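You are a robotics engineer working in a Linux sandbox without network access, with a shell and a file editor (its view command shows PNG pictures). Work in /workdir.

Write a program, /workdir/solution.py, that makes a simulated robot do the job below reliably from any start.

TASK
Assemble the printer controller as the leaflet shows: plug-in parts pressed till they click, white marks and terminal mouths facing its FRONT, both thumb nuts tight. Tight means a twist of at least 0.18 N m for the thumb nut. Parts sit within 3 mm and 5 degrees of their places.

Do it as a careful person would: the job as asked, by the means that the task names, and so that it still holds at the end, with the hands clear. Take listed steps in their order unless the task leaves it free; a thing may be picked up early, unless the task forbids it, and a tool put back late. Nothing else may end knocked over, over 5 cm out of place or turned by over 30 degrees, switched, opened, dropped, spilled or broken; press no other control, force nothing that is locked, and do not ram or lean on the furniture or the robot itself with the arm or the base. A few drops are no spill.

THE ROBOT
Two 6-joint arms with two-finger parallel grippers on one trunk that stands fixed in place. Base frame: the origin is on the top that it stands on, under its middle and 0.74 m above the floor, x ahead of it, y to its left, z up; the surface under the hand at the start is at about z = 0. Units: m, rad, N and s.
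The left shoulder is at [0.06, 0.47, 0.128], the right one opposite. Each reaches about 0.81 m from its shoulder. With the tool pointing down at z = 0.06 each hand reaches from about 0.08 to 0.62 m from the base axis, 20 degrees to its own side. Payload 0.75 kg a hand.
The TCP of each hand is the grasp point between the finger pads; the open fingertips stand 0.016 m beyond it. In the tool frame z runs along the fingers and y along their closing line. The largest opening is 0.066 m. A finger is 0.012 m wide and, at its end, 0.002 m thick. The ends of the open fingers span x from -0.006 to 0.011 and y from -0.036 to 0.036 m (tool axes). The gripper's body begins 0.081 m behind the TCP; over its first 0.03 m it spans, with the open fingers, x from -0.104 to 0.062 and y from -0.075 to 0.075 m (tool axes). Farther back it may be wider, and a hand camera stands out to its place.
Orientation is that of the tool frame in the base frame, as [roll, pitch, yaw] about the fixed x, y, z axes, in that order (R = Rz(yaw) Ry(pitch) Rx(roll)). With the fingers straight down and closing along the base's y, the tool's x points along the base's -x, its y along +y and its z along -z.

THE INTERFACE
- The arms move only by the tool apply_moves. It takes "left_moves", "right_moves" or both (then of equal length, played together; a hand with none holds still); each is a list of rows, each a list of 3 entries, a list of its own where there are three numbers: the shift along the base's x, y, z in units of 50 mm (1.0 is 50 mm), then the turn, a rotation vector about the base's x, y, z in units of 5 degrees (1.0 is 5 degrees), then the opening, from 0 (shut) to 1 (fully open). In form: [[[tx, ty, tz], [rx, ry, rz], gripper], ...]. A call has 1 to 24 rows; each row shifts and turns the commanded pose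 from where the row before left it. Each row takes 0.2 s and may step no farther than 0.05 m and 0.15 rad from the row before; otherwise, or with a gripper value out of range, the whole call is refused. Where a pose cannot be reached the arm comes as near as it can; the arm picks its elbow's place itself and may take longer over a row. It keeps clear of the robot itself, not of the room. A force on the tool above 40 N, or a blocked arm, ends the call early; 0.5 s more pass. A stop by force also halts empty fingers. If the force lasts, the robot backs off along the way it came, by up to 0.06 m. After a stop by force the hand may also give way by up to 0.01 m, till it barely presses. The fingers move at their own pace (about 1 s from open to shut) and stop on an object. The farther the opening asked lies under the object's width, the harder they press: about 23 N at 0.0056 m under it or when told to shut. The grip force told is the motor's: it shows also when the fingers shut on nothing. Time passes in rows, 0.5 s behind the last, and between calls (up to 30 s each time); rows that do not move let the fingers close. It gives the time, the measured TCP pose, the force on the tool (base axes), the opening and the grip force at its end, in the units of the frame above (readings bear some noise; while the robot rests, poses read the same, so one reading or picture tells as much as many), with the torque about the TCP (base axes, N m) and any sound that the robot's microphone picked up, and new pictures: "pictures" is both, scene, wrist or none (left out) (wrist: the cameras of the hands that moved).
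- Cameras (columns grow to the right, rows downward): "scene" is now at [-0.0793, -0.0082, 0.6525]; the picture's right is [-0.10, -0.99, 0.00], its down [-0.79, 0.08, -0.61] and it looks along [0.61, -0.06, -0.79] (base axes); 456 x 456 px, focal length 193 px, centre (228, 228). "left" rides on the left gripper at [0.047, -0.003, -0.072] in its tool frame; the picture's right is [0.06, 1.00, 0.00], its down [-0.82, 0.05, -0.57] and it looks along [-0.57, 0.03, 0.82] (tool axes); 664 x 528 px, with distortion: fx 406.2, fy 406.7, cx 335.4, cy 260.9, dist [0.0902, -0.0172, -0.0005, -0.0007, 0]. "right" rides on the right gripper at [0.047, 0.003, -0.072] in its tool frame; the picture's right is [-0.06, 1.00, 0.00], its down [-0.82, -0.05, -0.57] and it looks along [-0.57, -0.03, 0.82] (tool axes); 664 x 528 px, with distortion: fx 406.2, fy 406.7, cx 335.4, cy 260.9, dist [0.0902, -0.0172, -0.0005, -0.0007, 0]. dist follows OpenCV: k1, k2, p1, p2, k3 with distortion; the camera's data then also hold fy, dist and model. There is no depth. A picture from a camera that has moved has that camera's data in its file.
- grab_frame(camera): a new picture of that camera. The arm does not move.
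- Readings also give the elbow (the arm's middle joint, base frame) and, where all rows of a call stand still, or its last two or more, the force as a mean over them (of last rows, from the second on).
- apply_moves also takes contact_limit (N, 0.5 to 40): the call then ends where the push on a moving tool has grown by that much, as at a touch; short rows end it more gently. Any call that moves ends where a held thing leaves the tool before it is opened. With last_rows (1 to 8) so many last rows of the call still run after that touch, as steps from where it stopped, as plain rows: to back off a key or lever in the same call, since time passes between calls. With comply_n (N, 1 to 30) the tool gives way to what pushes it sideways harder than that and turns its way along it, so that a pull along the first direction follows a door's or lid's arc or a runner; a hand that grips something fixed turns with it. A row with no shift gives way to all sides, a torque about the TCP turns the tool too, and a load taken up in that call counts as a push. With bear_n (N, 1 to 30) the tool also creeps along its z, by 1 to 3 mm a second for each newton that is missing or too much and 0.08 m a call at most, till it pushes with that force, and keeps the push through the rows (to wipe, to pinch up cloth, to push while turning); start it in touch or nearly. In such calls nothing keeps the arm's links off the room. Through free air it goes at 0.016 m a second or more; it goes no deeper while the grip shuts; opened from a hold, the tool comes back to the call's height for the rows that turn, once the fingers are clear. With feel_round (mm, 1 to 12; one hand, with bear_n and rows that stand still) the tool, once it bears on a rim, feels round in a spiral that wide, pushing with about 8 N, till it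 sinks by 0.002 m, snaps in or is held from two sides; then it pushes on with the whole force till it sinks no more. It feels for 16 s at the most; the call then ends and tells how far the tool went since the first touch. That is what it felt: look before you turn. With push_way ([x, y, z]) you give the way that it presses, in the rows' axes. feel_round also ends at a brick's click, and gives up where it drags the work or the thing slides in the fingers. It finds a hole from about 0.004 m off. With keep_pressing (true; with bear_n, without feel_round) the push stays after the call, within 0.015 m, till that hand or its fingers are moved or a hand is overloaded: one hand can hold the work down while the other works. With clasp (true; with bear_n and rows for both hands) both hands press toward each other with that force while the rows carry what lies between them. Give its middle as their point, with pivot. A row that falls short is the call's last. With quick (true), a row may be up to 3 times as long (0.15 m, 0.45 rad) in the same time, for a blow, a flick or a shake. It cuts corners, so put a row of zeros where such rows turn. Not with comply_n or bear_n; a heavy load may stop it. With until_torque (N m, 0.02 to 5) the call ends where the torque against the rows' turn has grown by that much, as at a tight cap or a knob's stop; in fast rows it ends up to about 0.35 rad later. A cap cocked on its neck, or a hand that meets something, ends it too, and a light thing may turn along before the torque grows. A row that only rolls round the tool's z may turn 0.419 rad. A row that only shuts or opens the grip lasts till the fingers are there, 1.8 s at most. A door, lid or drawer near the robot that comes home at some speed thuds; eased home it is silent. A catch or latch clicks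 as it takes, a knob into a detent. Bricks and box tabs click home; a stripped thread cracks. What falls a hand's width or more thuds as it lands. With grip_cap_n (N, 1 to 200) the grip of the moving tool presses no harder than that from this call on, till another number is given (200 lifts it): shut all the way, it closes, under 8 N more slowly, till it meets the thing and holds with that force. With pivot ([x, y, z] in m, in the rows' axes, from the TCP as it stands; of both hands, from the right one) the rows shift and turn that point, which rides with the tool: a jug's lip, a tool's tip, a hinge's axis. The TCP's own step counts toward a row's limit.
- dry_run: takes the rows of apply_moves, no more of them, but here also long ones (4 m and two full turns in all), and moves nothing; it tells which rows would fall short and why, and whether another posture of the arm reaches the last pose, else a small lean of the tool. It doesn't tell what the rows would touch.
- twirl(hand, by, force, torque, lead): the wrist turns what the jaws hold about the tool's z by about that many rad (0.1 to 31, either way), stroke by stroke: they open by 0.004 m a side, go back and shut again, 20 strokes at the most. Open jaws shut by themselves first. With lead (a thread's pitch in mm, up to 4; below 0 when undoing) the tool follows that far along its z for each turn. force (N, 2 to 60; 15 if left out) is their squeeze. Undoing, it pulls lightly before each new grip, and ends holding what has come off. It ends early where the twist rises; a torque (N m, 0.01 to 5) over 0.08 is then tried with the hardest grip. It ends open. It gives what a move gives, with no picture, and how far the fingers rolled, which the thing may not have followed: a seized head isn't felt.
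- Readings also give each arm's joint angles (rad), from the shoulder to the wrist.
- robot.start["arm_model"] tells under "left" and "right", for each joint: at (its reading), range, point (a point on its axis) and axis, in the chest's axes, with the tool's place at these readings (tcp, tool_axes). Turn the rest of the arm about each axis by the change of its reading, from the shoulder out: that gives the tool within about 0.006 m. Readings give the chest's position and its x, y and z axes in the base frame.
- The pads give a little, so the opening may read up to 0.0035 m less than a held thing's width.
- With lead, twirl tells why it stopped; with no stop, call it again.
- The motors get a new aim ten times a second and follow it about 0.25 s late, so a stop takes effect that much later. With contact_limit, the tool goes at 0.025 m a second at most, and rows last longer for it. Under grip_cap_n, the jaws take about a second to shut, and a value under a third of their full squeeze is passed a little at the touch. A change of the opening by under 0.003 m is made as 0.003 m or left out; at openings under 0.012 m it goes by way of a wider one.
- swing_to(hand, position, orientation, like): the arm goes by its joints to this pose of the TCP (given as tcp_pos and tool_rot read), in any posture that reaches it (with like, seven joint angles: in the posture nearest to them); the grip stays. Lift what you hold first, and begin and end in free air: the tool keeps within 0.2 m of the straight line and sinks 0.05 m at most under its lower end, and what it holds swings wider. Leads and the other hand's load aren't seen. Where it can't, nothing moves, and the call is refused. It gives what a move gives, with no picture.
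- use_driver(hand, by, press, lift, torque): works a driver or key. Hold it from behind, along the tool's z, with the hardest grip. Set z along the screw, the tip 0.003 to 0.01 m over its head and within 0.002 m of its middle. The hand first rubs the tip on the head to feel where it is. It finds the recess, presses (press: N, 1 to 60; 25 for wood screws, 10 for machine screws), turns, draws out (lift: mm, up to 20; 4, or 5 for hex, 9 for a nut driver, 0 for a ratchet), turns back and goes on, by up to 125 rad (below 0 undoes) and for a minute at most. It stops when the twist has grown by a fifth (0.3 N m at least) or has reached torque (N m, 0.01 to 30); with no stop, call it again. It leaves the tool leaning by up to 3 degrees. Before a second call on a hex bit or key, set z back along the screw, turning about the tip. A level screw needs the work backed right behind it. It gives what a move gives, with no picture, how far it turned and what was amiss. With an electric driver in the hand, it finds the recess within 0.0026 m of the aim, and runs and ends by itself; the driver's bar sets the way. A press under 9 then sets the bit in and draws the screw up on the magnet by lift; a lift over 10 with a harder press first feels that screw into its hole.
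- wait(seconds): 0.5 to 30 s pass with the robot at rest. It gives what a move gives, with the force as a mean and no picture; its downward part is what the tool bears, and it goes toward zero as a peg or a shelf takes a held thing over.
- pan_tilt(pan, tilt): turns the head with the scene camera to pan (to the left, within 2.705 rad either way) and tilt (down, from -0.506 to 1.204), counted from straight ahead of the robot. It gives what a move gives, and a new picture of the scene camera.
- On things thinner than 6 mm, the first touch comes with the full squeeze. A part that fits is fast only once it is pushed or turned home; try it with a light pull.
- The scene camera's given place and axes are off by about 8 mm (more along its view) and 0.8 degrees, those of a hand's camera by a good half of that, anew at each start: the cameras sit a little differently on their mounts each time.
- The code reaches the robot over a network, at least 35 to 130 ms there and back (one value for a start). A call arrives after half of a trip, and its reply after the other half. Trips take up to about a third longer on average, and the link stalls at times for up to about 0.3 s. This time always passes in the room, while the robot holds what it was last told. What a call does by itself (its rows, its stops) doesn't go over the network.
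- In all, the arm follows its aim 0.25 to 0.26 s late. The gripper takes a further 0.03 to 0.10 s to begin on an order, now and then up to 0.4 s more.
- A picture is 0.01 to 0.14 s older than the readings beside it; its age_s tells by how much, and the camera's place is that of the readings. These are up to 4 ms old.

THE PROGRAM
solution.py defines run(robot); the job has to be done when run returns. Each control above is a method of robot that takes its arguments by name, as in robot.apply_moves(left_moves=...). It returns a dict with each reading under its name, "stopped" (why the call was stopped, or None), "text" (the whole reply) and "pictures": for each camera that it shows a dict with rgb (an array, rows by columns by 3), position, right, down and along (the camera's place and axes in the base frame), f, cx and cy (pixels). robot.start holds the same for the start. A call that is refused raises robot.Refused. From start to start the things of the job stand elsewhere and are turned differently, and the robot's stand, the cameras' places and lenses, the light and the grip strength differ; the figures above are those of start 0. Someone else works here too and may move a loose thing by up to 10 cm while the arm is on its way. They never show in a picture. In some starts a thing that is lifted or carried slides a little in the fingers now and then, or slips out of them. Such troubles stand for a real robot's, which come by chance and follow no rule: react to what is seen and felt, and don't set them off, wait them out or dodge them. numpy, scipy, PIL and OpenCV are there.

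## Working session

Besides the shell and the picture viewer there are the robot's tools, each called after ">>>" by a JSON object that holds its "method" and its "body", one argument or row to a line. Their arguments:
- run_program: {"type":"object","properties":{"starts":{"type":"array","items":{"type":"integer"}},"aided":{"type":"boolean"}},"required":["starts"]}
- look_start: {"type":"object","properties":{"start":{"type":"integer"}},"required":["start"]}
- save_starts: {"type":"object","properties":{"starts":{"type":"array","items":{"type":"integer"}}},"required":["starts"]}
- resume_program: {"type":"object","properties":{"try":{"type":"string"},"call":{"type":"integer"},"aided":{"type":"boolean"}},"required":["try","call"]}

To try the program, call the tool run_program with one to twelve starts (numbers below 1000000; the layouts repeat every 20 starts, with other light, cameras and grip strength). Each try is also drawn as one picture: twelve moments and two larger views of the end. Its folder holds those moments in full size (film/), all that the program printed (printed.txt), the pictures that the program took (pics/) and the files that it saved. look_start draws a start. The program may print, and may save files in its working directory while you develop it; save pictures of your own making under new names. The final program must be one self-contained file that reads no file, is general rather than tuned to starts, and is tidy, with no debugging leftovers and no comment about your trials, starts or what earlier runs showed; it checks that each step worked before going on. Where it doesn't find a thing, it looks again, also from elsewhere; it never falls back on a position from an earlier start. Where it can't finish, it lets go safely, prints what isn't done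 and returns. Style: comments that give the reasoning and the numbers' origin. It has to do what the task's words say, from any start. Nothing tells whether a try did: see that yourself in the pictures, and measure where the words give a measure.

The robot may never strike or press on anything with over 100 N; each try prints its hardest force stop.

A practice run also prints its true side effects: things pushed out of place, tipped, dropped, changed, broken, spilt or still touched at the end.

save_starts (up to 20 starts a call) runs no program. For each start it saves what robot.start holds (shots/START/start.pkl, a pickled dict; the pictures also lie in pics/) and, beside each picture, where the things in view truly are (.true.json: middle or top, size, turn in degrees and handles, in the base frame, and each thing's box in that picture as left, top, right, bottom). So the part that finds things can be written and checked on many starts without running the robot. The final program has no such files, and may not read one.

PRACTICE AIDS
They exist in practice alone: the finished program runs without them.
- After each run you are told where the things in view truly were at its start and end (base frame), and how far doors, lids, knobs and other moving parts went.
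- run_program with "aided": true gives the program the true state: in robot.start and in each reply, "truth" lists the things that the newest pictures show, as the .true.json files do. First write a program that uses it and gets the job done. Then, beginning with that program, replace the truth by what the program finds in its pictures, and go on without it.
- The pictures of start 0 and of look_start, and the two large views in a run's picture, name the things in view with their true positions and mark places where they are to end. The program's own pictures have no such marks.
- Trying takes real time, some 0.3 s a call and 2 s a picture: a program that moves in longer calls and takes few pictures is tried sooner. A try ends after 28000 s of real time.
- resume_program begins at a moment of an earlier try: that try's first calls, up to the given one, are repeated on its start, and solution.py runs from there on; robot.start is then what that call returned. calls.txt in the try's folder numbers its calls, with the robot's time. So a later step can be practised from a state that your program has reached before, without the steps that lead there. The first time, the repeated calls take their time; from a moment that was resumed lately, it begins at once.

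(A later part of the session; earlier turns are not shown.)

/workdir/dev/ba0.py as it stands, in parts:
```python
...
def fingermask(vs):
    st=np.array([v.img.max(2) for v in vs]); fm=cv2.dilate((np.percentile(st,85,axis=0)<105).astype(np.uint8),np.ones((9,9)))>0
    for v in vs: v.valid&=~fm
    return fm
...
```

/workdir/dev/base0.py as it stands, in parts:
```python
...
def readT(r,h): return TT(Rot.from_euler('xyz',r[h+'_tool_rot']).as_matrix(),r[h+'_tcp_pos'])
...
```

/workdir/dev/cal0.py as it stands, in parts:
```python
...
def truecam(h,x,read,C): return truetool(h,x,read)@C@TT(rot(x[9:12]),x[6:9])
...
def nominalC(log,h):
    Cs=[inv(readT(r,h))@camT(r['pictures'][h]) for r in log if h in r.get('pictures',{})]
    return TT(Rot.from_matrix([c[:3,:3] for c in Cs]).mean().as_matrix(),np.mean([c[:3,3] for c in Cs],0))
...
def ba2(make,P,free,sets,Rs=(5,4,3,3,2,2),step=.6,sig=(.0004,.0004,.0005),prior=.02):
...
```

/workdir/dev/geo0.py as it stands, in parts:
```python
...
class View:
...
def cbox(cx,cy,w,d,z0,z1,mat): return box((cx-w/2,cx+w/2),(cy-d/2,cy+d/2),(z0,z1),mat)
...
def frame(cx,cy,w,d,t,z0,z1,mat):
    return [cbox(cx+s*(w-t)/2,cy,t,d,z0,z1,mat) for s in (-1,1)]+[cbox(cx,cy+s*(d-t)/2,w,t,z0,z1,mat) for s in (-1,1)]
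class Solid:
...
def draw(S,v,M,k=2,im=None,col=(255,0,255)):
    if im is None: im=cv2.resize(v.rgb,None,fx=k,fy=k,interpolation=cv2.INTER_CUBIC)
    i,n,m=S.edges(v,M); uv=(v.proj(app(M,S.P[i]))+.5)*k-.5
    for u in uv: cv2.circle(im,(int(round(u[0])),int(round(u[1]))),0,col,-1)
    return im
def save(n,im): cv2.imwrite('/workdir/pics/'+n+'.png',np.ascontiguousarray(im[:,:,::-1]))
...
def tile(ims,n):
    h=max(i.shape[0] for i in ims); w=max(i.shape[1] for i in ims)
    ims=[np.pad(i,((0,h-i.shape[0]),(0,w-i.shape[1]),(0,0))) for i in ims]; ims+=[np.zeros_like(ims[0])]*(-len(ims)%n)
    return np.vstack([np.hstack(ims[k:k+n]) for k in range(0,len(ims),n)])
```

View /workdir/pics/a.png

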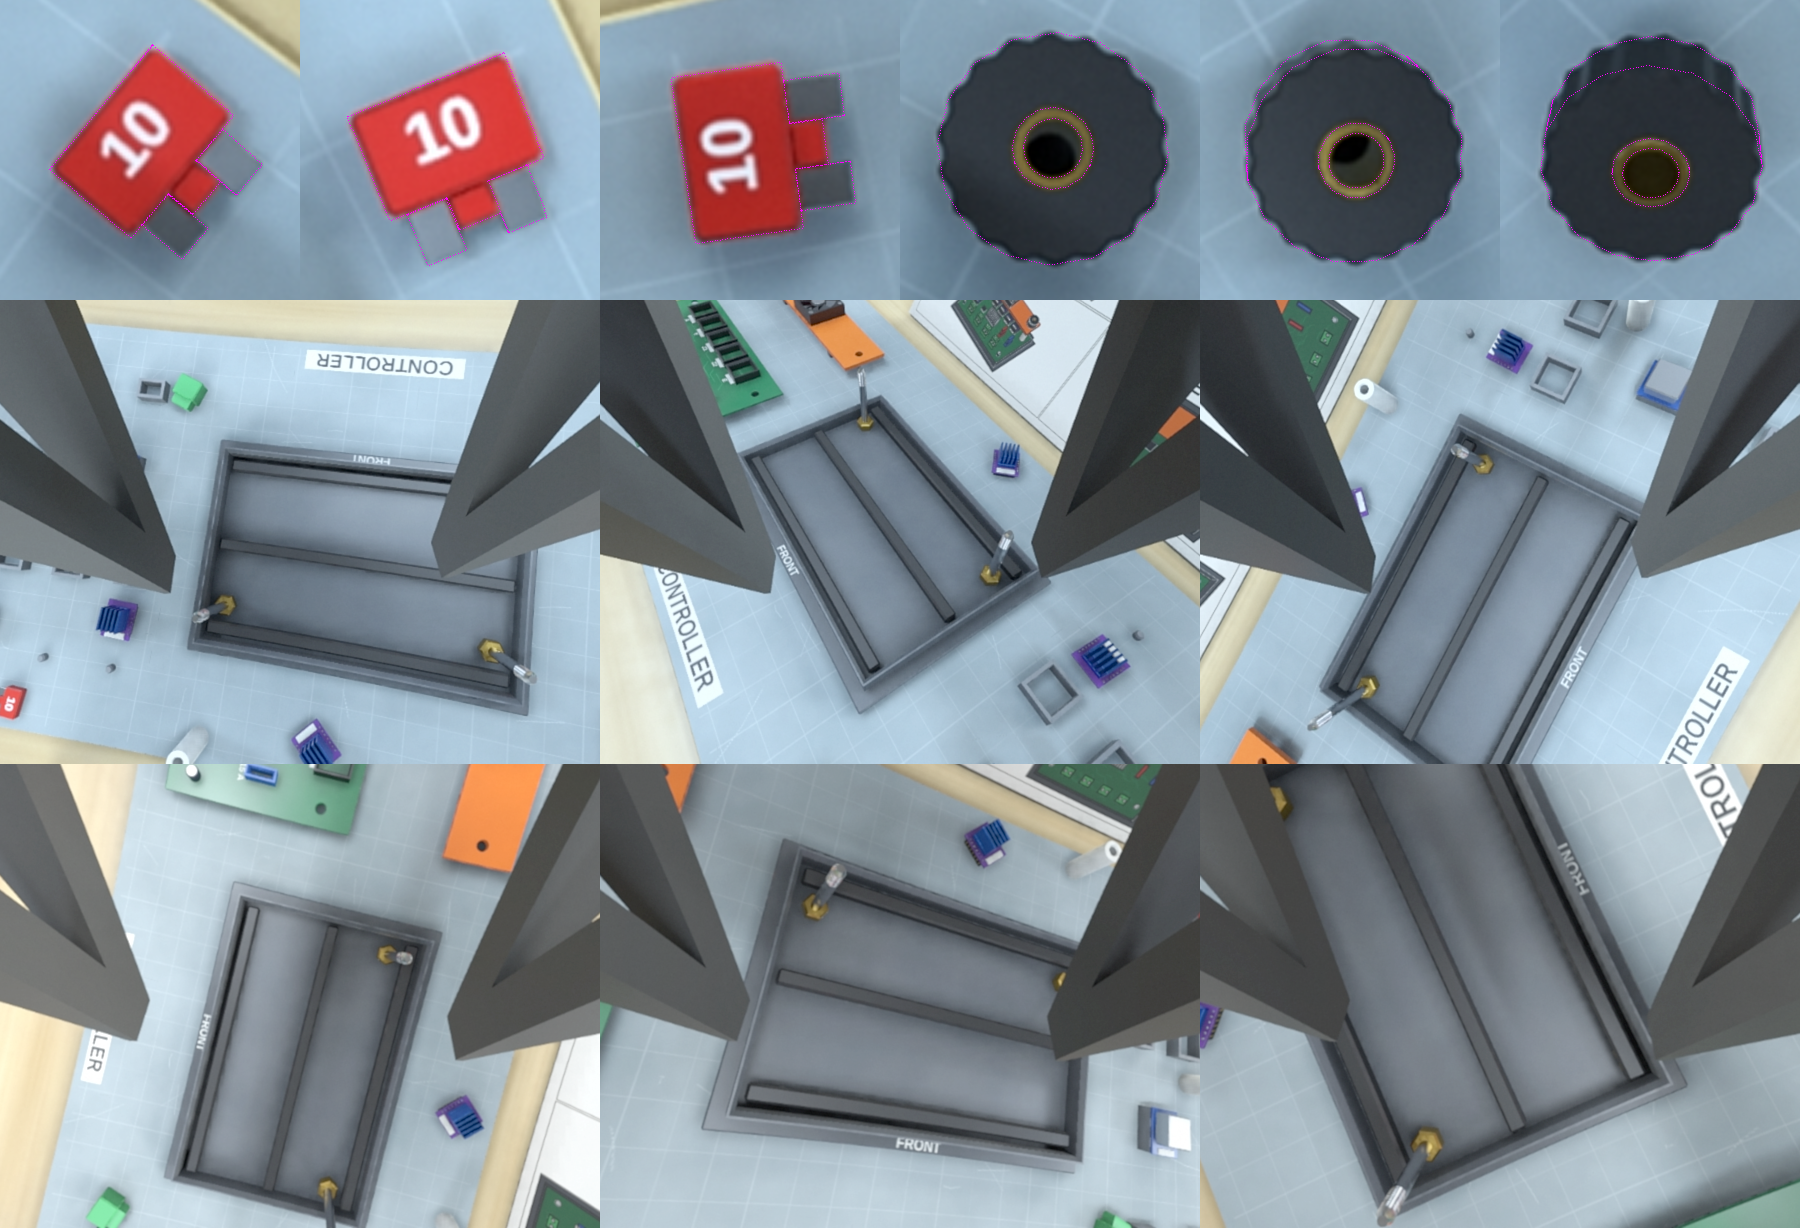

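```bash
cd /workdir/dev
cat > t10.py <<'EOF'
from cal0 import *
log=pickle.load(open('/workdir/runs/006_start1/log.pkl','rb'))
X={'right':pickle.load(open('xr1.pkl','rb')),'left':pickle.load(open('xl1.pkl','rb'))}; C={h:nominalC(log,h) for h in X}
def views(tag,h):
    vs=[View(r['pictures'][h],truecam(h,X[h],readT(r,h),C[h])) for r in log[1:] if r['tag']==tag and r['hand']==h]
    al=[View(r['pictures'][h]) for r in log[1:] if r['hand']==h and h in r.get('pictures',{}) and r[h+'_grip_width']>.06]; fm=fingermask(al)
    for v in vs: v.valid&=~fm
    return vs
def chassis(P):
    p=[cbox(0,0,216,148,0,P['t'],1)]+frame(0,0,P['w'],P['d'],P['wt'],P['t'],P['h'],1)
    for y in (P['r0'],P['r1'],P['r2']): p+=[cbox(0,y,P['rl'],P['rw'],P['t'],P['rh'],2)]
    for s in (-1,1): p+=[cyl(s*84,P['sy'],P['hd'],P['t'],P['hh'],3,6,smooth=False,ph=P['ph']/5),cyl(s*84,P['sy'],P['sd'],P['hh'],P['sh'],4)]
    return p
def bridge(P):
    return [cbox(0,0,192,44,0,P['t'],1),cbox(0,P['fy'],P['fw'],P['fw'],P['t'],P['fh'],2),cyl(0,P['fy'],P['cd'],P['t'],P['fh']+.05,4)]+[cyl(s*84,P['hy'],P['hd'],0,P['t']+.05,3) for s in(-1,1)]
Rk=Rz(-np.pi/2); ims=[]
vs=views('chassis','right')+views('chassis','left')
P=dict(t=3,w=202,d=134,wt=4,h=15,r0=-55,r1=0,r2=55,rl=184,rw=6,rh=9,sy=40,hd=12,hh=9,ph=0,sd=6,sh=64)
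P,obs=ba2(chassis,P,list(P),[[TT(Rk,[.345,0,.009]),vs]],(8,6,5,4,3,3,2,2),step=1.2,sig=(.0007,.0007,.0007))
S=Solid(chassis(P),.5); ims+=[(255*(draw(S,*obs[k],k=2)/255.)**.6).astype(np.uint8)[:800,200:1200] for k in (4,14)]
P=dict(t=3,fy=0,fw=40,fh=16,cd=13,hy=0,hd=7.5)
P,obs=ba2(bridge,P,list(P),[[TT(Rk,[.425,.25,.019]),views('bridge','left')]],(8,6,5,4,3,3,2,2),step=1)
P=pickle.load(open('Pboard.pkl','rb')); P.update(t=2,dp=27,tp=36,dy=42,ty=-44,ny=-2,fy=-2,nx=-66,f1=46,f2=74,hx=84,hy=40,kx=84,ky=-44,st=1.4,sp=4,sx=0,sy=-3,sd=18,sh=22,dt=1.8,dw=21,dd=23,dh=7,nh=7,th=7,fh=7,ft=1.8,tt=1.8,sb=3)
P,obs=ba2(board,P,[k for k in P if k not in('t','dp','tp','st')],[[TT(Rk,[.278,.25,.021]),views('board','left')]],(3,3,2,2),step=1)
save('a',tile(ims,2))
EOF
export OMP_NUM_THREADS=1 OPENBLAS_NUM_THREADS=1; time python3 -W ignore t10.py
```

```text
{'t': 3.79, 'w': 199.57, 'd': 131.72, 'wt': 3.09, 'h': 14.0, 'r0': -54.62, 'r1': -0.48, 'r2': 54.64, 'rl': 185.73, 'rw': 6.91, 'rh': 10.92, 'sy': 40.0, 'hd': 13.09, 'hh': 10.36, 'ph': -0.0, 'sd': 5.72, 'sh': 61.75}
  inl [0.72 0.8  0.88 0.6  0.71 0.65 0.72 0.66 0.61 0.6  0.71 0.69 0.63 0.64
 0.72 0.75 0.63 0.72 0.75 0.63]
  pose [3.445e+02 1.000e-01 1.160e+01] [ -0.2   0.  -90.1]
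{'t': 2.68, 'fy': -0.05, 'fw': 39.86, 'fh': 14.97, 'cd': 13.53, 'hy': -0.07, 'hd': 7.48}
  inl [1.   0.8  0.9  1.   0.88 0.8  0.92 0.91 0.82 0.99]
  pose [425.3 250.   20.2] [ -0.  -0. -90.]
{'dy': 42.17, 'dw': 22.01, 'dd': 23.94, 'dt': 2.2, 'dh': 7.2, 'my': 28.29, 'mw': 14.36, 'md': 3.36, 'nx': -66.11, 'ny': -1.82, 'nw': 20.87, 'nd': 26.96, 'nh': 6.85, 'nmy': -17.17, 'f1': 46.1, 'f2': 74.11, 'fy': -1.88, 'fw': 8.1, 'fd': 20.04, 'ft': 1.49, 'fh': 7.51, 'ty': -43.89, 'tw': 19.1, 'td': 13.11, 'tt': 1.54, 'th': 7.58, 'cx': -35.07, 'cy': -2.87, 'cw': 14.45, 'ch': 0.48, 'hx': 84.03, 'hy': 40.15, 'hd': 7.45, 'kx': 83.97, 'ky': -43.9, 'kd': 6.8, 'kh': 9.33, 'sx': 0.07, 'sy': -2.88, 'sp': 4.26, 'sd': 17.79, 'sb': 5.19, 'sh': 21.96}
  inl [0.79 0.79 0.81 0.84 0.85 0.85 0.8  0.77 0.8  0.82]
  pose [278.1 250.2  20.9] [ -0.  -0. -90.]
real	0m17.443s
user	0m15.920s
sys	0m1.852s
```

View /workdir/pics/a.png

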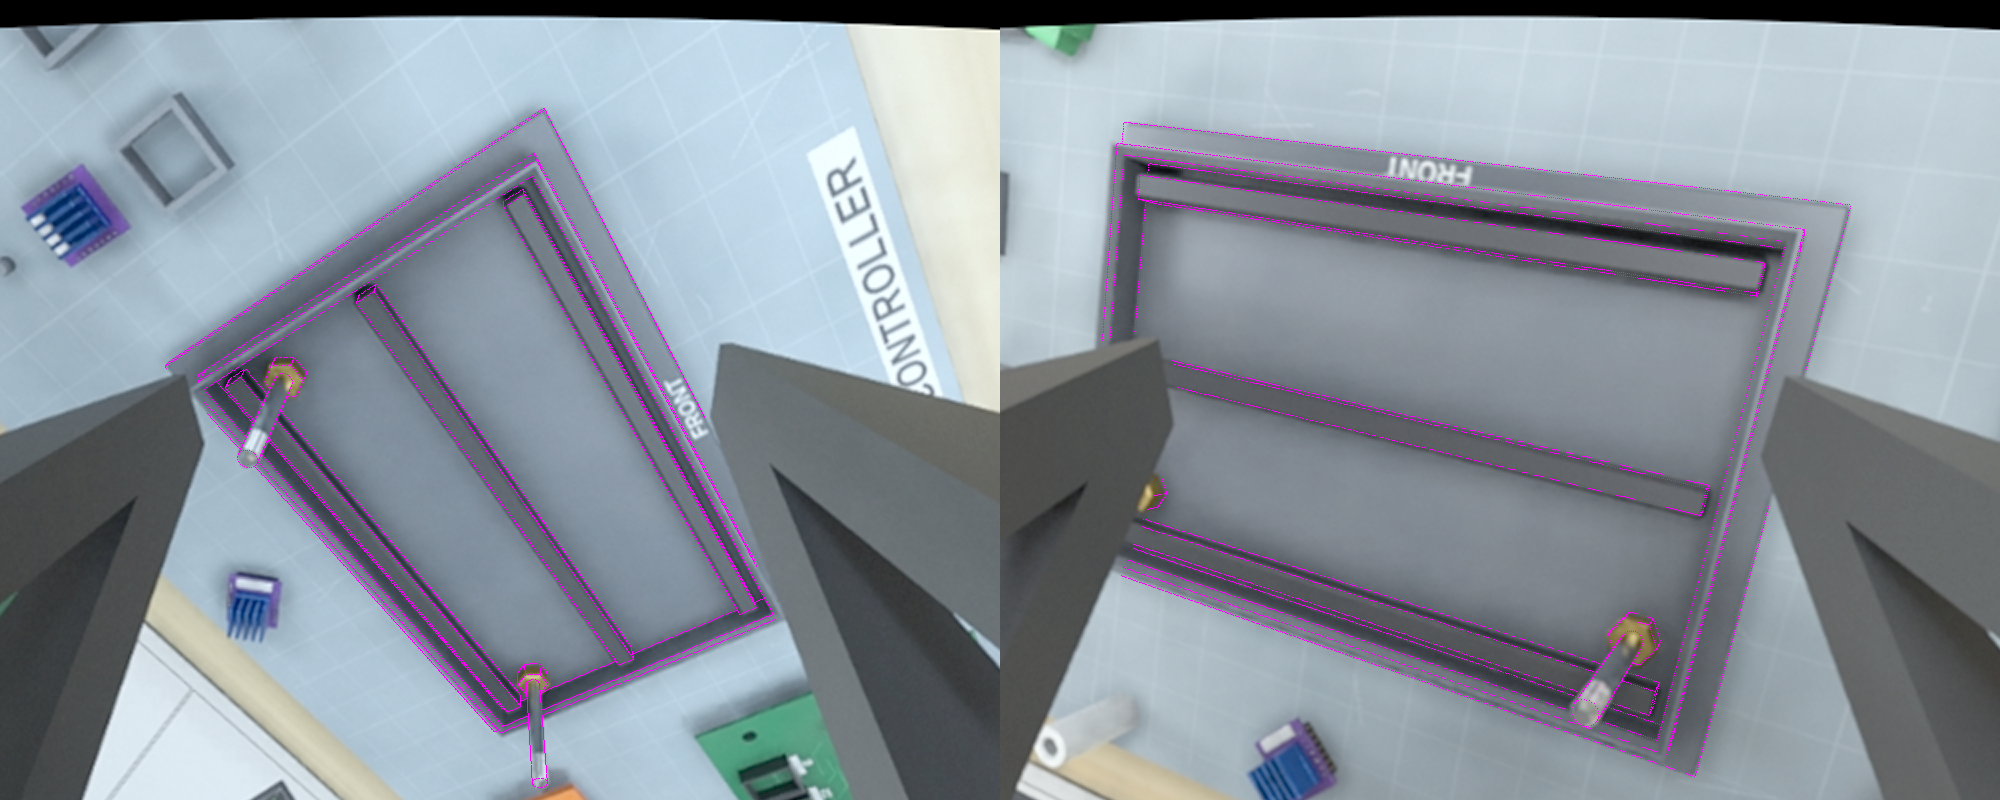

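```bash
cd /workdir; ls -la . dev runs shots | head -120
```

```text
.:
total 36
drwxr-xr-x  7 agent agent 4096 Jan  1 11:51 .
drwxr-xr-x 22 root  root  4096 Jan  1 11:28 ..
drwxr-xr-x  3 agent agent 4096 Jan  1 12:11 dev
drwxr-xr-x  2 agent agent 4096 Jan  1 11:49 pics
drwxr-xr-x  9 agent agent 4096 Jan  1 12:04 runs
drwxr-xr-x 22 agent agent 4096 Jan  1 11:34 shots
-rw-r--r--  1 agent agent 2080 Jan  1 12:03 solution.py
drwxr-xr-x  3 agent agent 4096 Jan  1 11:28 start0

dev:
total 160
drwxr-xr-x 3 agent agent  4096 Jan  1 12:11 .
drwxr-xr-x 7 agent agent  4096 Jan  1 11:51 ..
-rw-r--r-- 1 agent agent  4922 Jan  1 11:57 Ms1.pkl
-rw-r--r-- 1 agent agent  4922 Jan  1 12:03 Msk1.pkl
-rw-r--r-- 1 agent agent  1230 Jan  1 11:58 Pboard.pkl
-rw-r--r-- 1 agent agent   602 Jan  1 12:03 Pkit.pkl
drwxr-xr-x 2 agent agent  4096 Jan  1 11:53 __pycache__
-rw-r--r-- 1 agent agent  2625 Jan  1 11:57 ba0.py
-rw-r--r-- 1 agent agent  3857 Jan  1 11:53 base0.py
-rw-r--r-- 1 agent agent  4486 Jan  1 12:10 cal0.py
-rw-r--r-- 1 agent agent 50396 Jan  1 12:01 err.pkl
-rw-r--r-- 1 agent agent  7797 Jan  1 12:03 geo0.py
-rw-r--r-- 1 agent agent  1364 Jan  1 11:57 t1.py
-rw-r--r-- 1 agent agent  2006 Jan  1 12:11 t10.py
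-rw-r--r-- 1 agent agent   763 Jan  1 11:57 t2.py
-rw-r--r-- 1 agent agent  1594 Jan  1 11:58 t3.py
-rw-r--r-- 1 agent agent  1496 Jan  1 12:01 t4.py
-rw-r--r-- 1 agent agent  1316 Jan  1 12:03 t5.py
-rw-r--r-- 1 agent agent   811 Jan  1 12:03 t6.py
-rw-r--r-- 1 agent agent   915 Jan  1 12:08 t7.py
-rw-r--r-- 1 agent agent  1163 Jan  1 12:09 t8.py
-rw-r--r-- 1 agent agent  2889 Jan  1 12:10 t9.py
-rw-r--r-- 1 agent agent   292 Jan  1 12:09 xl1.pkl
-rw-r--r-- 1 agent agent   292 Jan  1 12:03 xr1.pkl

runs:
total 36
drwxr-xr-x 9 agent agent 4096 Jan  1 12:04 .
drwxr-xr-x 7 agent agent 4096 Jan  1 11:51 ..
drwxr-xr-x 3 agent agent 4096 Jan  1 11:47 002_start13
drwxr-xr-x 4 agent agent 4096 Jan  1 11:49 003_start1
drwxr-xr-x 4 agent agent 4096 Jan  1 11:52 004_start1
drwxr-xr-x 4 agent agent 4096 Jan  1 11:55 005_start1
drwxr-xr-x 4 agent agent 4096 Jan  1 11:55 005_start16
drwxr-xr-x 4 agent agent 4096 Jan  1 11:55 005_start5
drwxr-xr-x 4 agent agent 4096 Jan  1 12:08 006_start1

shots:
total 88
drwxr-xr-x 22 agent agent 4096 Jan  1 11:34 .
drwxr-xr-x  7 agent agent 4096 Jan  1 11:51 ..
drwxr-xr-x  3 agent agent 4096 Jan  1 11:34 0
drwxr-xr-x  3 agent agent 4096 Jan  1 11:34 1
drwxr-xr-x  3 agent agent 4096 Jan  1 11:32 10
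drwxr-xr-x  3 agent agent 4096 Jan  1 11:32 11
drwxr-xr-x  3 agent agent 4096 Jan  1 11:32 12
drwxr-xr-x  3 agent agent 4096 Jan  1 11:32 13
drwxr-xr-x  3 agent agent 4096 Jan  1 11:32 14
drwxr-xr-x  3 agent agent 4096 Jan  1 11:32 15
drwxr-xr-x  3 agent agent 4096 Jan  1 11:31 16
drwxr-xr-x  3 agent agent 4096 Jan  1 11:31 17
drwxr-xr-x  3 agent agent 4096 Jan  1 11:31 18
drwxr-xr-x  3 agent agent 4096 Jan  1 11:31 19
drwxr-xr-x  3 agent agent 4096 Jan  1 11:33 2
drwxr-xr-x  3 agent agent 4096 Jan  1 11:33 3
drwxr-xr-x  3 agent agent 4096 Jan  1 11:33 4
drwxr-xr-x  3 agent agent 4096 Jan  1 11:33 5
drwxr-xr-x  3 agent agent 4096 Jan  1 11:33 6
drwxr-xr-x  3 agent agent 4096 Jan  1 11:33 7
drwxr-xr-x  3 agent agent 4096 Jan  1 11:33 8
drwxr-xr-x  3 agent agent 4096 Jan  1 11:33 9
```

```bash
cd /workdir/dev; cat base0.py geo0.py
```

```text
import numpy as np, pickle, time
from scipy.spatial.transform import Rotation as Rot
def rot(v): return Rot.from_rotvec(v).as_matrix()
def rv(R): return Rot.from_matrix(R).as_rotvec()
def Rx(a): c,s=np.cos(a),np.sin(a); return np.array([[1,0,0],[0,c,-s],[0,s,c]])
def Ry(a): c,s=np.cos(a),np.sin(a); return np.array([[c,0,s],[0,1,0],[-s,0,c]])
def Rz(a): c,s=np.cos(a),np.sin(a); return np.array([[c,-s,0],[s,c,0],[0,0,1]])
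def TT(R=np.eye(3),p=(0,0,0)):
    T=np.eye(4); T[:3,:3]=R; T[:3,3]=p; return T
def inv(T): return TT(T[:3,:3].T,-T[:3,:3].T@T[:3,3])
SH={'left':np.array([.06,.47,.128]),'right':np.array([.06,-.47,.128])}
SG={'left':np.array([-1,1,1,-1,1,-1.]),'right':np.ones(6)}
LO=np.array([-3.054,-1.815,.035,-3.054,-1.832,-3.054]); HI=np.array([3.054,1.221,3.106,3.054,2.199,3.054])
UP=np.array([.05955,0,.3]); L2=.3; L3=.1998
def fk(h,q,jac=False):
    R1=Rz(q[0]); R2=R1@Ry(q[1]); R3=R2@Ry(q[2]); R4=R3@Rz(q[3]); R5=R4@Ry(q[4]); R=R5@Rz(q[5])
    S=SH[h]; E=S+R2@UP; W=E+R3[:,2]*L2; p=W+R[:,2]*L3
    T=TT(R,p)
    if not jac: return T
    A=np.array([R1[:,2],R1[:,1],R1[:,1],R3[:,2],R4[:,1],R[:,2]]); P=np.array([S,S,E,W,W,W])
    return T,np.vstack([np.cross(A,p-P).T,A.T])
def ik(h,T,m=0.0):
    W=T[:3,3]-L3*T[:3,2]-SH[h]; q1=np.arctan2(W[1],W[0]); r=np.hypot(W[0],W[1]); L1=np.linalg.norm(UP); ph=np.arctan2(UP[0],UP[2])
    c=(r*r+W[2]**2-L1*L1-L2*L2)/(2*L1*L2)
    if abs(c)>1: return None
    e=np.arccos(c); q2=np.arctan2(r,W[2])-np.arctan2(L2*np.sin(e),L1+L2*c)-ph; q3=e+ph
    M=(Rz(q1)@Ry(q2+q3)).T@T[:3,:3]
    q=np.array([q1,q2,q3,np.arctan2(M[1,2],M[0,2]),np.arccos(np.clip(M[2,2],-1,1)),np.arctan2(M[2,1],-M[2,0])])
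    return q if (q>LO+m).all() and (q<HI-m).all() and e>0.15+m else None
DOWN=Ry(np.pi)
def readT(r,h): return TT(Rot.from_euler('xyz',r[h+'_tool_rot']).as_matrix(),r[h+'_tcp_pos'])
def readq(r,h): return np.delete(np.array(r[h+'_joint angles']),2)*SG[h]
def camT(p):
    R=np.array([p['right'],p['down'],p['along']]).T
    u,_,v=np.linalg.svd(R); return TT(u@v,p['position'])
class Rig:
    def __init__(s,robot):
        s.robot=robot; s.last=robot.start; s.log=[]
        s.cmd={h:readT(s.last,h) for h in SH}; s.g={h:1.0 for h in SH}
        s.t2c={h:inv(readT(s.last,h))@camT(s.last['pictures'][h]) for h in SH if h in s.last['pictures']}
    def path(s,h,Ts,g=None,pics=None,tag='',**kw):
        if g is not None: s.g[h]=g
        rows=[]
        for T in Ts:
            d=T[:3,3]-s.cmd[h][:3,3]; w=rv(T[:3,:3]@s.cmd[h][:3,:3].T)
            n=int(max(1,np.ceil(np.linalg.norm(d)/.049),np.ceil(np.linalg.norm(w)/.148)))
            rows+=[[list(d/n/.05),list(np.degrees(w)/n/5),s.g[h]]]*n
            s.cmd[h]=T.copy()
        while rows:
            now,rows=rows[:24],rows[24:]
            k=dict(kw)
            if pics and not rows: k['pictures']=pics
            t=time.time()
            r=s.robot.apply_moves(**{h+'_moves':now},**k)
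            r['real']=time.time()-t
        return s.note(r,h,tag)
    def note(s,r,h,tag=''):
        s.last=r; r['hand']=h; r['cmd']=s.cmd[h].copy(); r['tag']=tag; s.log.append(r); return r
    def goq(s,h,T,**kw):
        q1=ik(h,T); q0=ik(h,s.cmd[h])
        if q1 is None: print('unreachable',h,T[:3,3]); return None
        for n in range(1,200):
            Ts=[s.cmd[h]]+[fk(h,q0+(q1-q0)*k/n) for k in range(1,n+1)]
            if all(np.linalg.norm(a[:3,3]-b[:3,3])<.049 and np.linalg.norm(rv(a[:3,:3]@b[:3,:3].T))<.148 for a,b in zip(Ts,Ts[1:])): break
        return s.path(h,Ts[1:],**kw)
    def lookT(s,h,target,dist,yaw,tilt,roll=0):
        R=Rz(np.radians(yaw))@Rx(np.radians(roll))@Ry(np.radians(-tilt))@DOWN
        C=s.t2c[h]; Rc=R@C[:3,:3]
        d=Rc@np.array([0,-0.1,1.]); d/=np.linalg.norm(d)
        return TT(R,np.array(target)-dist*d-R@C[:3,3])
    def save(s,name='log.pkl'):
        pickle.dump([s.robot.start]+s.log,open(name,'wb'))
import numpy as np, cv2, pickle
from base0 import *
class View:
    maps={}
    def __init__(s,p,T=None):
        s.K=np.array([[p['f'],0,p['cx']],[0,p.get('fy',p['f']),p['cy']],[0,0,1.]])
        rgb=p['rgb']; s.h,s.w=rgb.shape[:2]
        if 'dist' in p:
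            m=cv2.initUndistortRectifyMap(s.K,np.array(p['dist']),None,s.K,(s.w,s.h),cv2.CV_32FC1)
            rgb=cv2.remap(rgb,*m,cv2.INTER_CUBIC)
            s.valid=(m[0]>1)&(m[0]<s.w-2)&(m[1]>1)&(m[1]<s.h-2)
        else: s.valid=np.ones((s.h,s.w),bool)
        s.rgb=rgb; s.img=cv2.GaussianBlur(rgb.astype(np.float32),(0,0),.6)
        s.T=camT(p) if T is None else T
        s.f=np.array([s.K[0,0],s.K[1,1]]); s.c=s.K[:2,2].copy()
    def proj(s,Pc): return Pc[...,:2]/Pc[...,2:]*s.f+s.c
    def px(s,Pw): return s.proj((np.asarray(Pw)-s.T[:3,3])@s.T[:3,:3])
    def rays(s,uv):
        uv=np.asarray(uv,float); return np.concatenate([(uv-s.c)/s.f,np.ones(uv.shape[:-1]+(1,))],-1)
    def onz(s,uv,z):
        d=s.rays(uv)@s.T[:3,:3].T; return s.T[:3,3]+d*((z-s.T[2,3])/d[...,2:])
def app(T,P): return np.asarray(P)@T[:3,:3].T+T[:3,3]
def prism(poly,z0,z1,mat,R=np.eye(3),smooth=False): return dict(poly=np.array(poly,float),z=(z0,z1),mat=mat,R=R,smooth=smooth)
def box(x,y,z,mat): return prism([(x[0],y[0]),(x[1],y[0]),(x[1],y[1]),(x[0],y[1])],z[0],z[1],mat)
def cbox(cx,cy,w,d,z0,z1,mat): return box((cx-w/2,cx+w/2),(cy-d/2,cy+d/2),(z0,z1),mat)
def cyl(cx,cy,dia,z0,z1,mat,n=16,R=np.eye(3),smooth=True,ph=0):
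    a=np.arange(n)*2*np.pi/n+ph; k=1/np.sqrt(np.cos(np.pi/n)) if smooth else 1
    return prism(np.c_[cx+k*dia/2*np.cos(a),cy+k*dia/2*np.sin(a)],z0,z1,mat,R,smooth)
def frame(cx,cy,w,d,t,z0,z1,mat):
    return [cbox(cx+s*(w-t)/2,cy,t,d,z0,z1,mat) for s in (-1,1)]+[cbox(cx,cy+s*(d-t)/2,w,t,z0,z1,mat) for s in (-1,1)]
class Solid:
    def __init__(s,pieces,step=1.5,counts=None):
        N=[];D=[];own=[];E=[];s.mat=[];s.verts=[];soft=[]
        for i,p in enumerate(pieces):
            P=p['poly']*1e-3; n=len(P); z0,z1=np.array(p['z'])*1e-3; R=p['R']; b=len(N)
            lo=np.c_[P,np.full(n,z0)]@R.T; hi=np.c_[P,np.full(n,z1)]@R.T; s.verts+=[lo,hi]
            for k in range(n):
                e=P[(k+1)%n]-P[k]; m=R@np.array([e[1],-e[0],0])/np.linalg.norm(e); N.append(m); D.append(m@lo[k]); soft.append(p['smooth'])
                E+=[(lo[k],lo[(k+1)%n],b+k,b+n,False),(hi[k],hi[(k+1)%n],b+k,b+n+1,False),(lo[k],hi[k],b+k,b+(k-1)%n,p['smooth'])]
            N+=[-R[:,2],R[:,2]]; D+=[-z0,z1]; own+=[i]*(n+2); s.mat+=[p['mat']]*(n+2); soft+=[False]*2
        s.N=np.array(N); s.D=np.array(D); s.own=np.array(own); s.mat=np.array(s.mat); s.verts=np.vstack(s.verts); s.soft=np.array(soft)
        s.first=np.flatnonzero(np.diff(s.own,prepend=-1))
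        L=np.array([np.linalg.norm(e[1]-e[0]) for e in E])
        s.counts=cnt=np.floor(L/(step*1e-3)+.5).astype(int) if counts is None else counts
        idx=np.repeat(np.arange(len(E)),cnt); t=np.concatenate([(np.arange(c)+.5)/max(c,1) for c in cnt])
        A=np.array([e[0] for e in E]); B=np.array([e[1] for e in E])
        s.P=A[idx]+(B-A)[idx]*t[:,None]; s.tan=((B-A)/np.maximum(L,1e-9)[:,None])[idx]
        s.faces=np.array([e[2:4] for e in E])[idx]; s.round=np.array([e[4] for e in E])[idx]; s.E=E
    def cast(s,M,rays):
        if not hasattr(s,'pad'):
            n=np.diff(np.r_[s.first,len(s.N)]); s.pad=s.first[:,None]+np.minimum(np.arange(n.max()),n[:,None]-1); s.v0=np.r_[0,np.cumsum(2*(n-2))[:-1]]
        o=-M[:3,:3].T@M[:3,3]; gap=s.D-s.N@o; gap[np.abs(gap)<1e-7]=1e-7
        A=((s.N@M[:3,:3].T)/gap[:,None]).astype(np.float32)
        V=app(M,s.verts); xy=(V[:,:2]/np.maximum(V[:,2:],1e-4)).astype(np.float32); lo=np.minimum.reduceat(xy,s.v0); hi=np.maximum.reduceat(xy,s.v0)
        x=rays[:,0].astype(np.float32); y=rays[:,1].astype(np.float32)
        k,r=np.nonzero((x>=lo[:,:1])&(x<=hi[:,:1])&(y>=lo[:,1:])&(y<=hi[:,1:]))
        F=s.pad[k]; U=A[F,0]*x[r,None]+A[F,1]*y[r,None]+A[F,2]; fr=gap[F]<0
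        En=np.where(fr,U,np.float32(np.inf)); j=En.argmin(1); a=np.arange(len(j)); en=En[a,j]
        hit=np.flatnonzero((en>np.where(fr,np.float32(0),U).max(1))&np.isfinite(en)); hit=hit[np.argsort(en[hit])]
        u=np.full(len(x),1e-3); face=np.full(len(x),-1); u[r[hit]]=en[hit]; face[r[hit]]=F[hit,j[hit]]
        return 1/u,face
    def edges(s,v,M,off=1.0):
        o=-M[:3,:3].T@M[:3,3]; fr=s.D-s.N@o<0; a=fr[s.faces]
        i=np.flatnonzero(np.where(s.round,a[:,0]!=a[:,1],a.any(1)))
        Pc=app(M,s.P[i]); ok=Pc[:,2]>.02; i=i[ok]; Pc=Pc[ok]; uv=v.proj(Pc)
        ok=(uv>4).all(1)&(uv<[v.w-5,v.h-5]).all(1); i=i[ok];Pc=Pc[ok];uv=uv[ok]
        ok=v.valid[uv[:,1].astype(int),uv[:,0].astype(int)]; i=i[ok];Pc=Pc[ok];uv=uv[ok]
        t=v.proj(Pc+1e-4*s.tan[i]@M[:3,:3].T)-uv; n=t[:,::-1]*[1,-1]/np.linalg.norm(t,axis=1,keepdims=True)
        z,f=s.cast(M,v.rays(np.vstack([uv,uv-off*n,uv+off*n]))); z=z.reshape(3,-1); f=f.reshape(3,-1)[1:]
        m=np.where(f>=0,s.mat[f],-1)
        same=(m[0]==m[1])&(((s.N[f[0]]*s.N[f[1]]).sum(1)>.9)&(np.abs(z[1]-z[2])<.0025)|(m[0]<0))
        ok=(z[0]>Pc[:,2]-3e-4)&~same
        return i[ok],n[ok],m[:,ok]
def seek(v,uv,n,R,thr=4):
    k=np.arange(-R-1,R+2); g=(uv[:,None]+k[None,:,None]*n[:,None]).astype(np.float32)
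    pr=cv2.remap(v.img,g[...,0],g[...,1],cv2.INTER_LINEAR)
    G=np.linalg.norm(pr[:,2:]-pr[:,:-2],axis=2)/2; kk=k[1:-1]
    peak=np.zeros_like(G,bool); peak[:,1:-1]=(G[:,1:-1]>=G[:,2:])&(G[:,1:-1]>G[:,:-2])
    sc=np.where(peak,np.sqrt(G)*np.exp(-.5*(kk/(.7*R))**2),0); j=sc.argmax(1).clip(1,len(kk)-2); r=np.arange(len(j))
    a,b,c=G[r,j-1],G[r,j],G[r,j+1]; d=kk[j]+np.clip(.5*(a-c)/np.minimum(a-2*b+c,-1e-6),-.5,.5)
    return d,np.where(sc.max(1)>0,np.clip((b-thr)/10,0,1),0)
def jac(v,Pc,n,piv):
    z=Pc[:,2]; a=n*v.f/z[:,None]; g=np.c_[a,-(a*Pc[:,:2]).sum(1)/z]
    return np.c_[g,np.cross(Pc-piv,g)]
def fit(S,v,M,Rs=(12,8,5,3,3,2)):
    for R in Rs:
        i,n,m=S.edges(v,M); uv=v.proj(app(M,S.P[i])); d,w=seek(v,uv,n,R); tgt=uv+d[:,None]*n
        for it in range(4):
            Pc=app(M,S.P[i]); e=((tgt-v.proj(Pc))*n).sum(1); piv=Pc.mean(0); J=jac(v,Pc,n,piv)
            W=w/(1+(e/(R/(2+it)))**2)**2; x=np.linalg.solve(J.T@(J*W[:,None])+np.eye(6)*1e-3,J.T@(W*e))
            Q=rot(x[3:]); M=TT(Q,piv-Q@piv+x[:3])@M
    return M,((np.abs(e)<1)&(w>0)).mean(),np.median(np.abs(e[w>0]))
def draw(S,v,M,k=2,im=None,col=(255,0,255)):
    if im is None: im=cv2.resize(v.rgb,None,fx=k,fy=k,interpolation=cv2.INTER_CUBIC)
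    i,n,m=S.edges(v,M); uv=(v.proj(app(M,S.P[i]))+.5)*k-.5
    for u in uv: cv2.circle(im,(int(round(u[0])),int(round(u[1]))),0,col,-1)
    return im
def save(n,im): cv2.imwrite('/workdir/pics/'+n+'.png',np.ascontiguousarray(im[:,:,::-1]))
def ortho(v,M,x,y,z,res=.1):
    "top view of model plane z (mm) ; M model->camera"
    X,Y=np.meshgrid(np.arange(x[0],x[1],res),np.arange(y[1],y[0],-res)); P=np.dstack([X,Y,np.full_like(X,z)])*1e-3
    uv=v.proj(app(M,P)).astype(np.float32)
    return cv2.remap(v.rgb,uv[...,0],uv[...,1],cv2.INTER_CUBIC), cv2.remap(v.valid.astype(np.uint8),uv[...,0],uv[...,1],cv2.INTER_NEAREST)>0
def grid(im,x,y,res,step=10):
    im=im.copy()
    for a in np.arange(np.ceil(x[0]/step)*step,x[1],step):
        u=int(round((a-x[0])/res)); im[::4,min(u,im.shape[1]-1)]=(255,255,0); cv2.putText(im,'%g'%a,(u+1,12),0,.4,(255,60,60),1)
    for a in np.arange(np.ceil(y[0]/step)*step,y[1],step):
        u=int(round((y[1]-a)/res)); im[min(u,im.shape[0]-1),::4]=(255,255,0); cv2.putText(im,'%g'%a,(1,u-1),0,.4,(255,60,60),1)
    return im
def tile(ims,n):
    h=max(i.shape[0] for i in ims); w=max(i.shape[1] for i in ims)
    ims=[np.pad(i,((0,h-i.shape[0]),(0,w-i.shape[1]),(0,0))) for i in ims]; ims+=[np.zeros_like(ims[0])]*(-len(ims)%n)
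    return np.vstack([np.hstack(ims[k:k+n]) for k in range(0,len(ims),n)])
```

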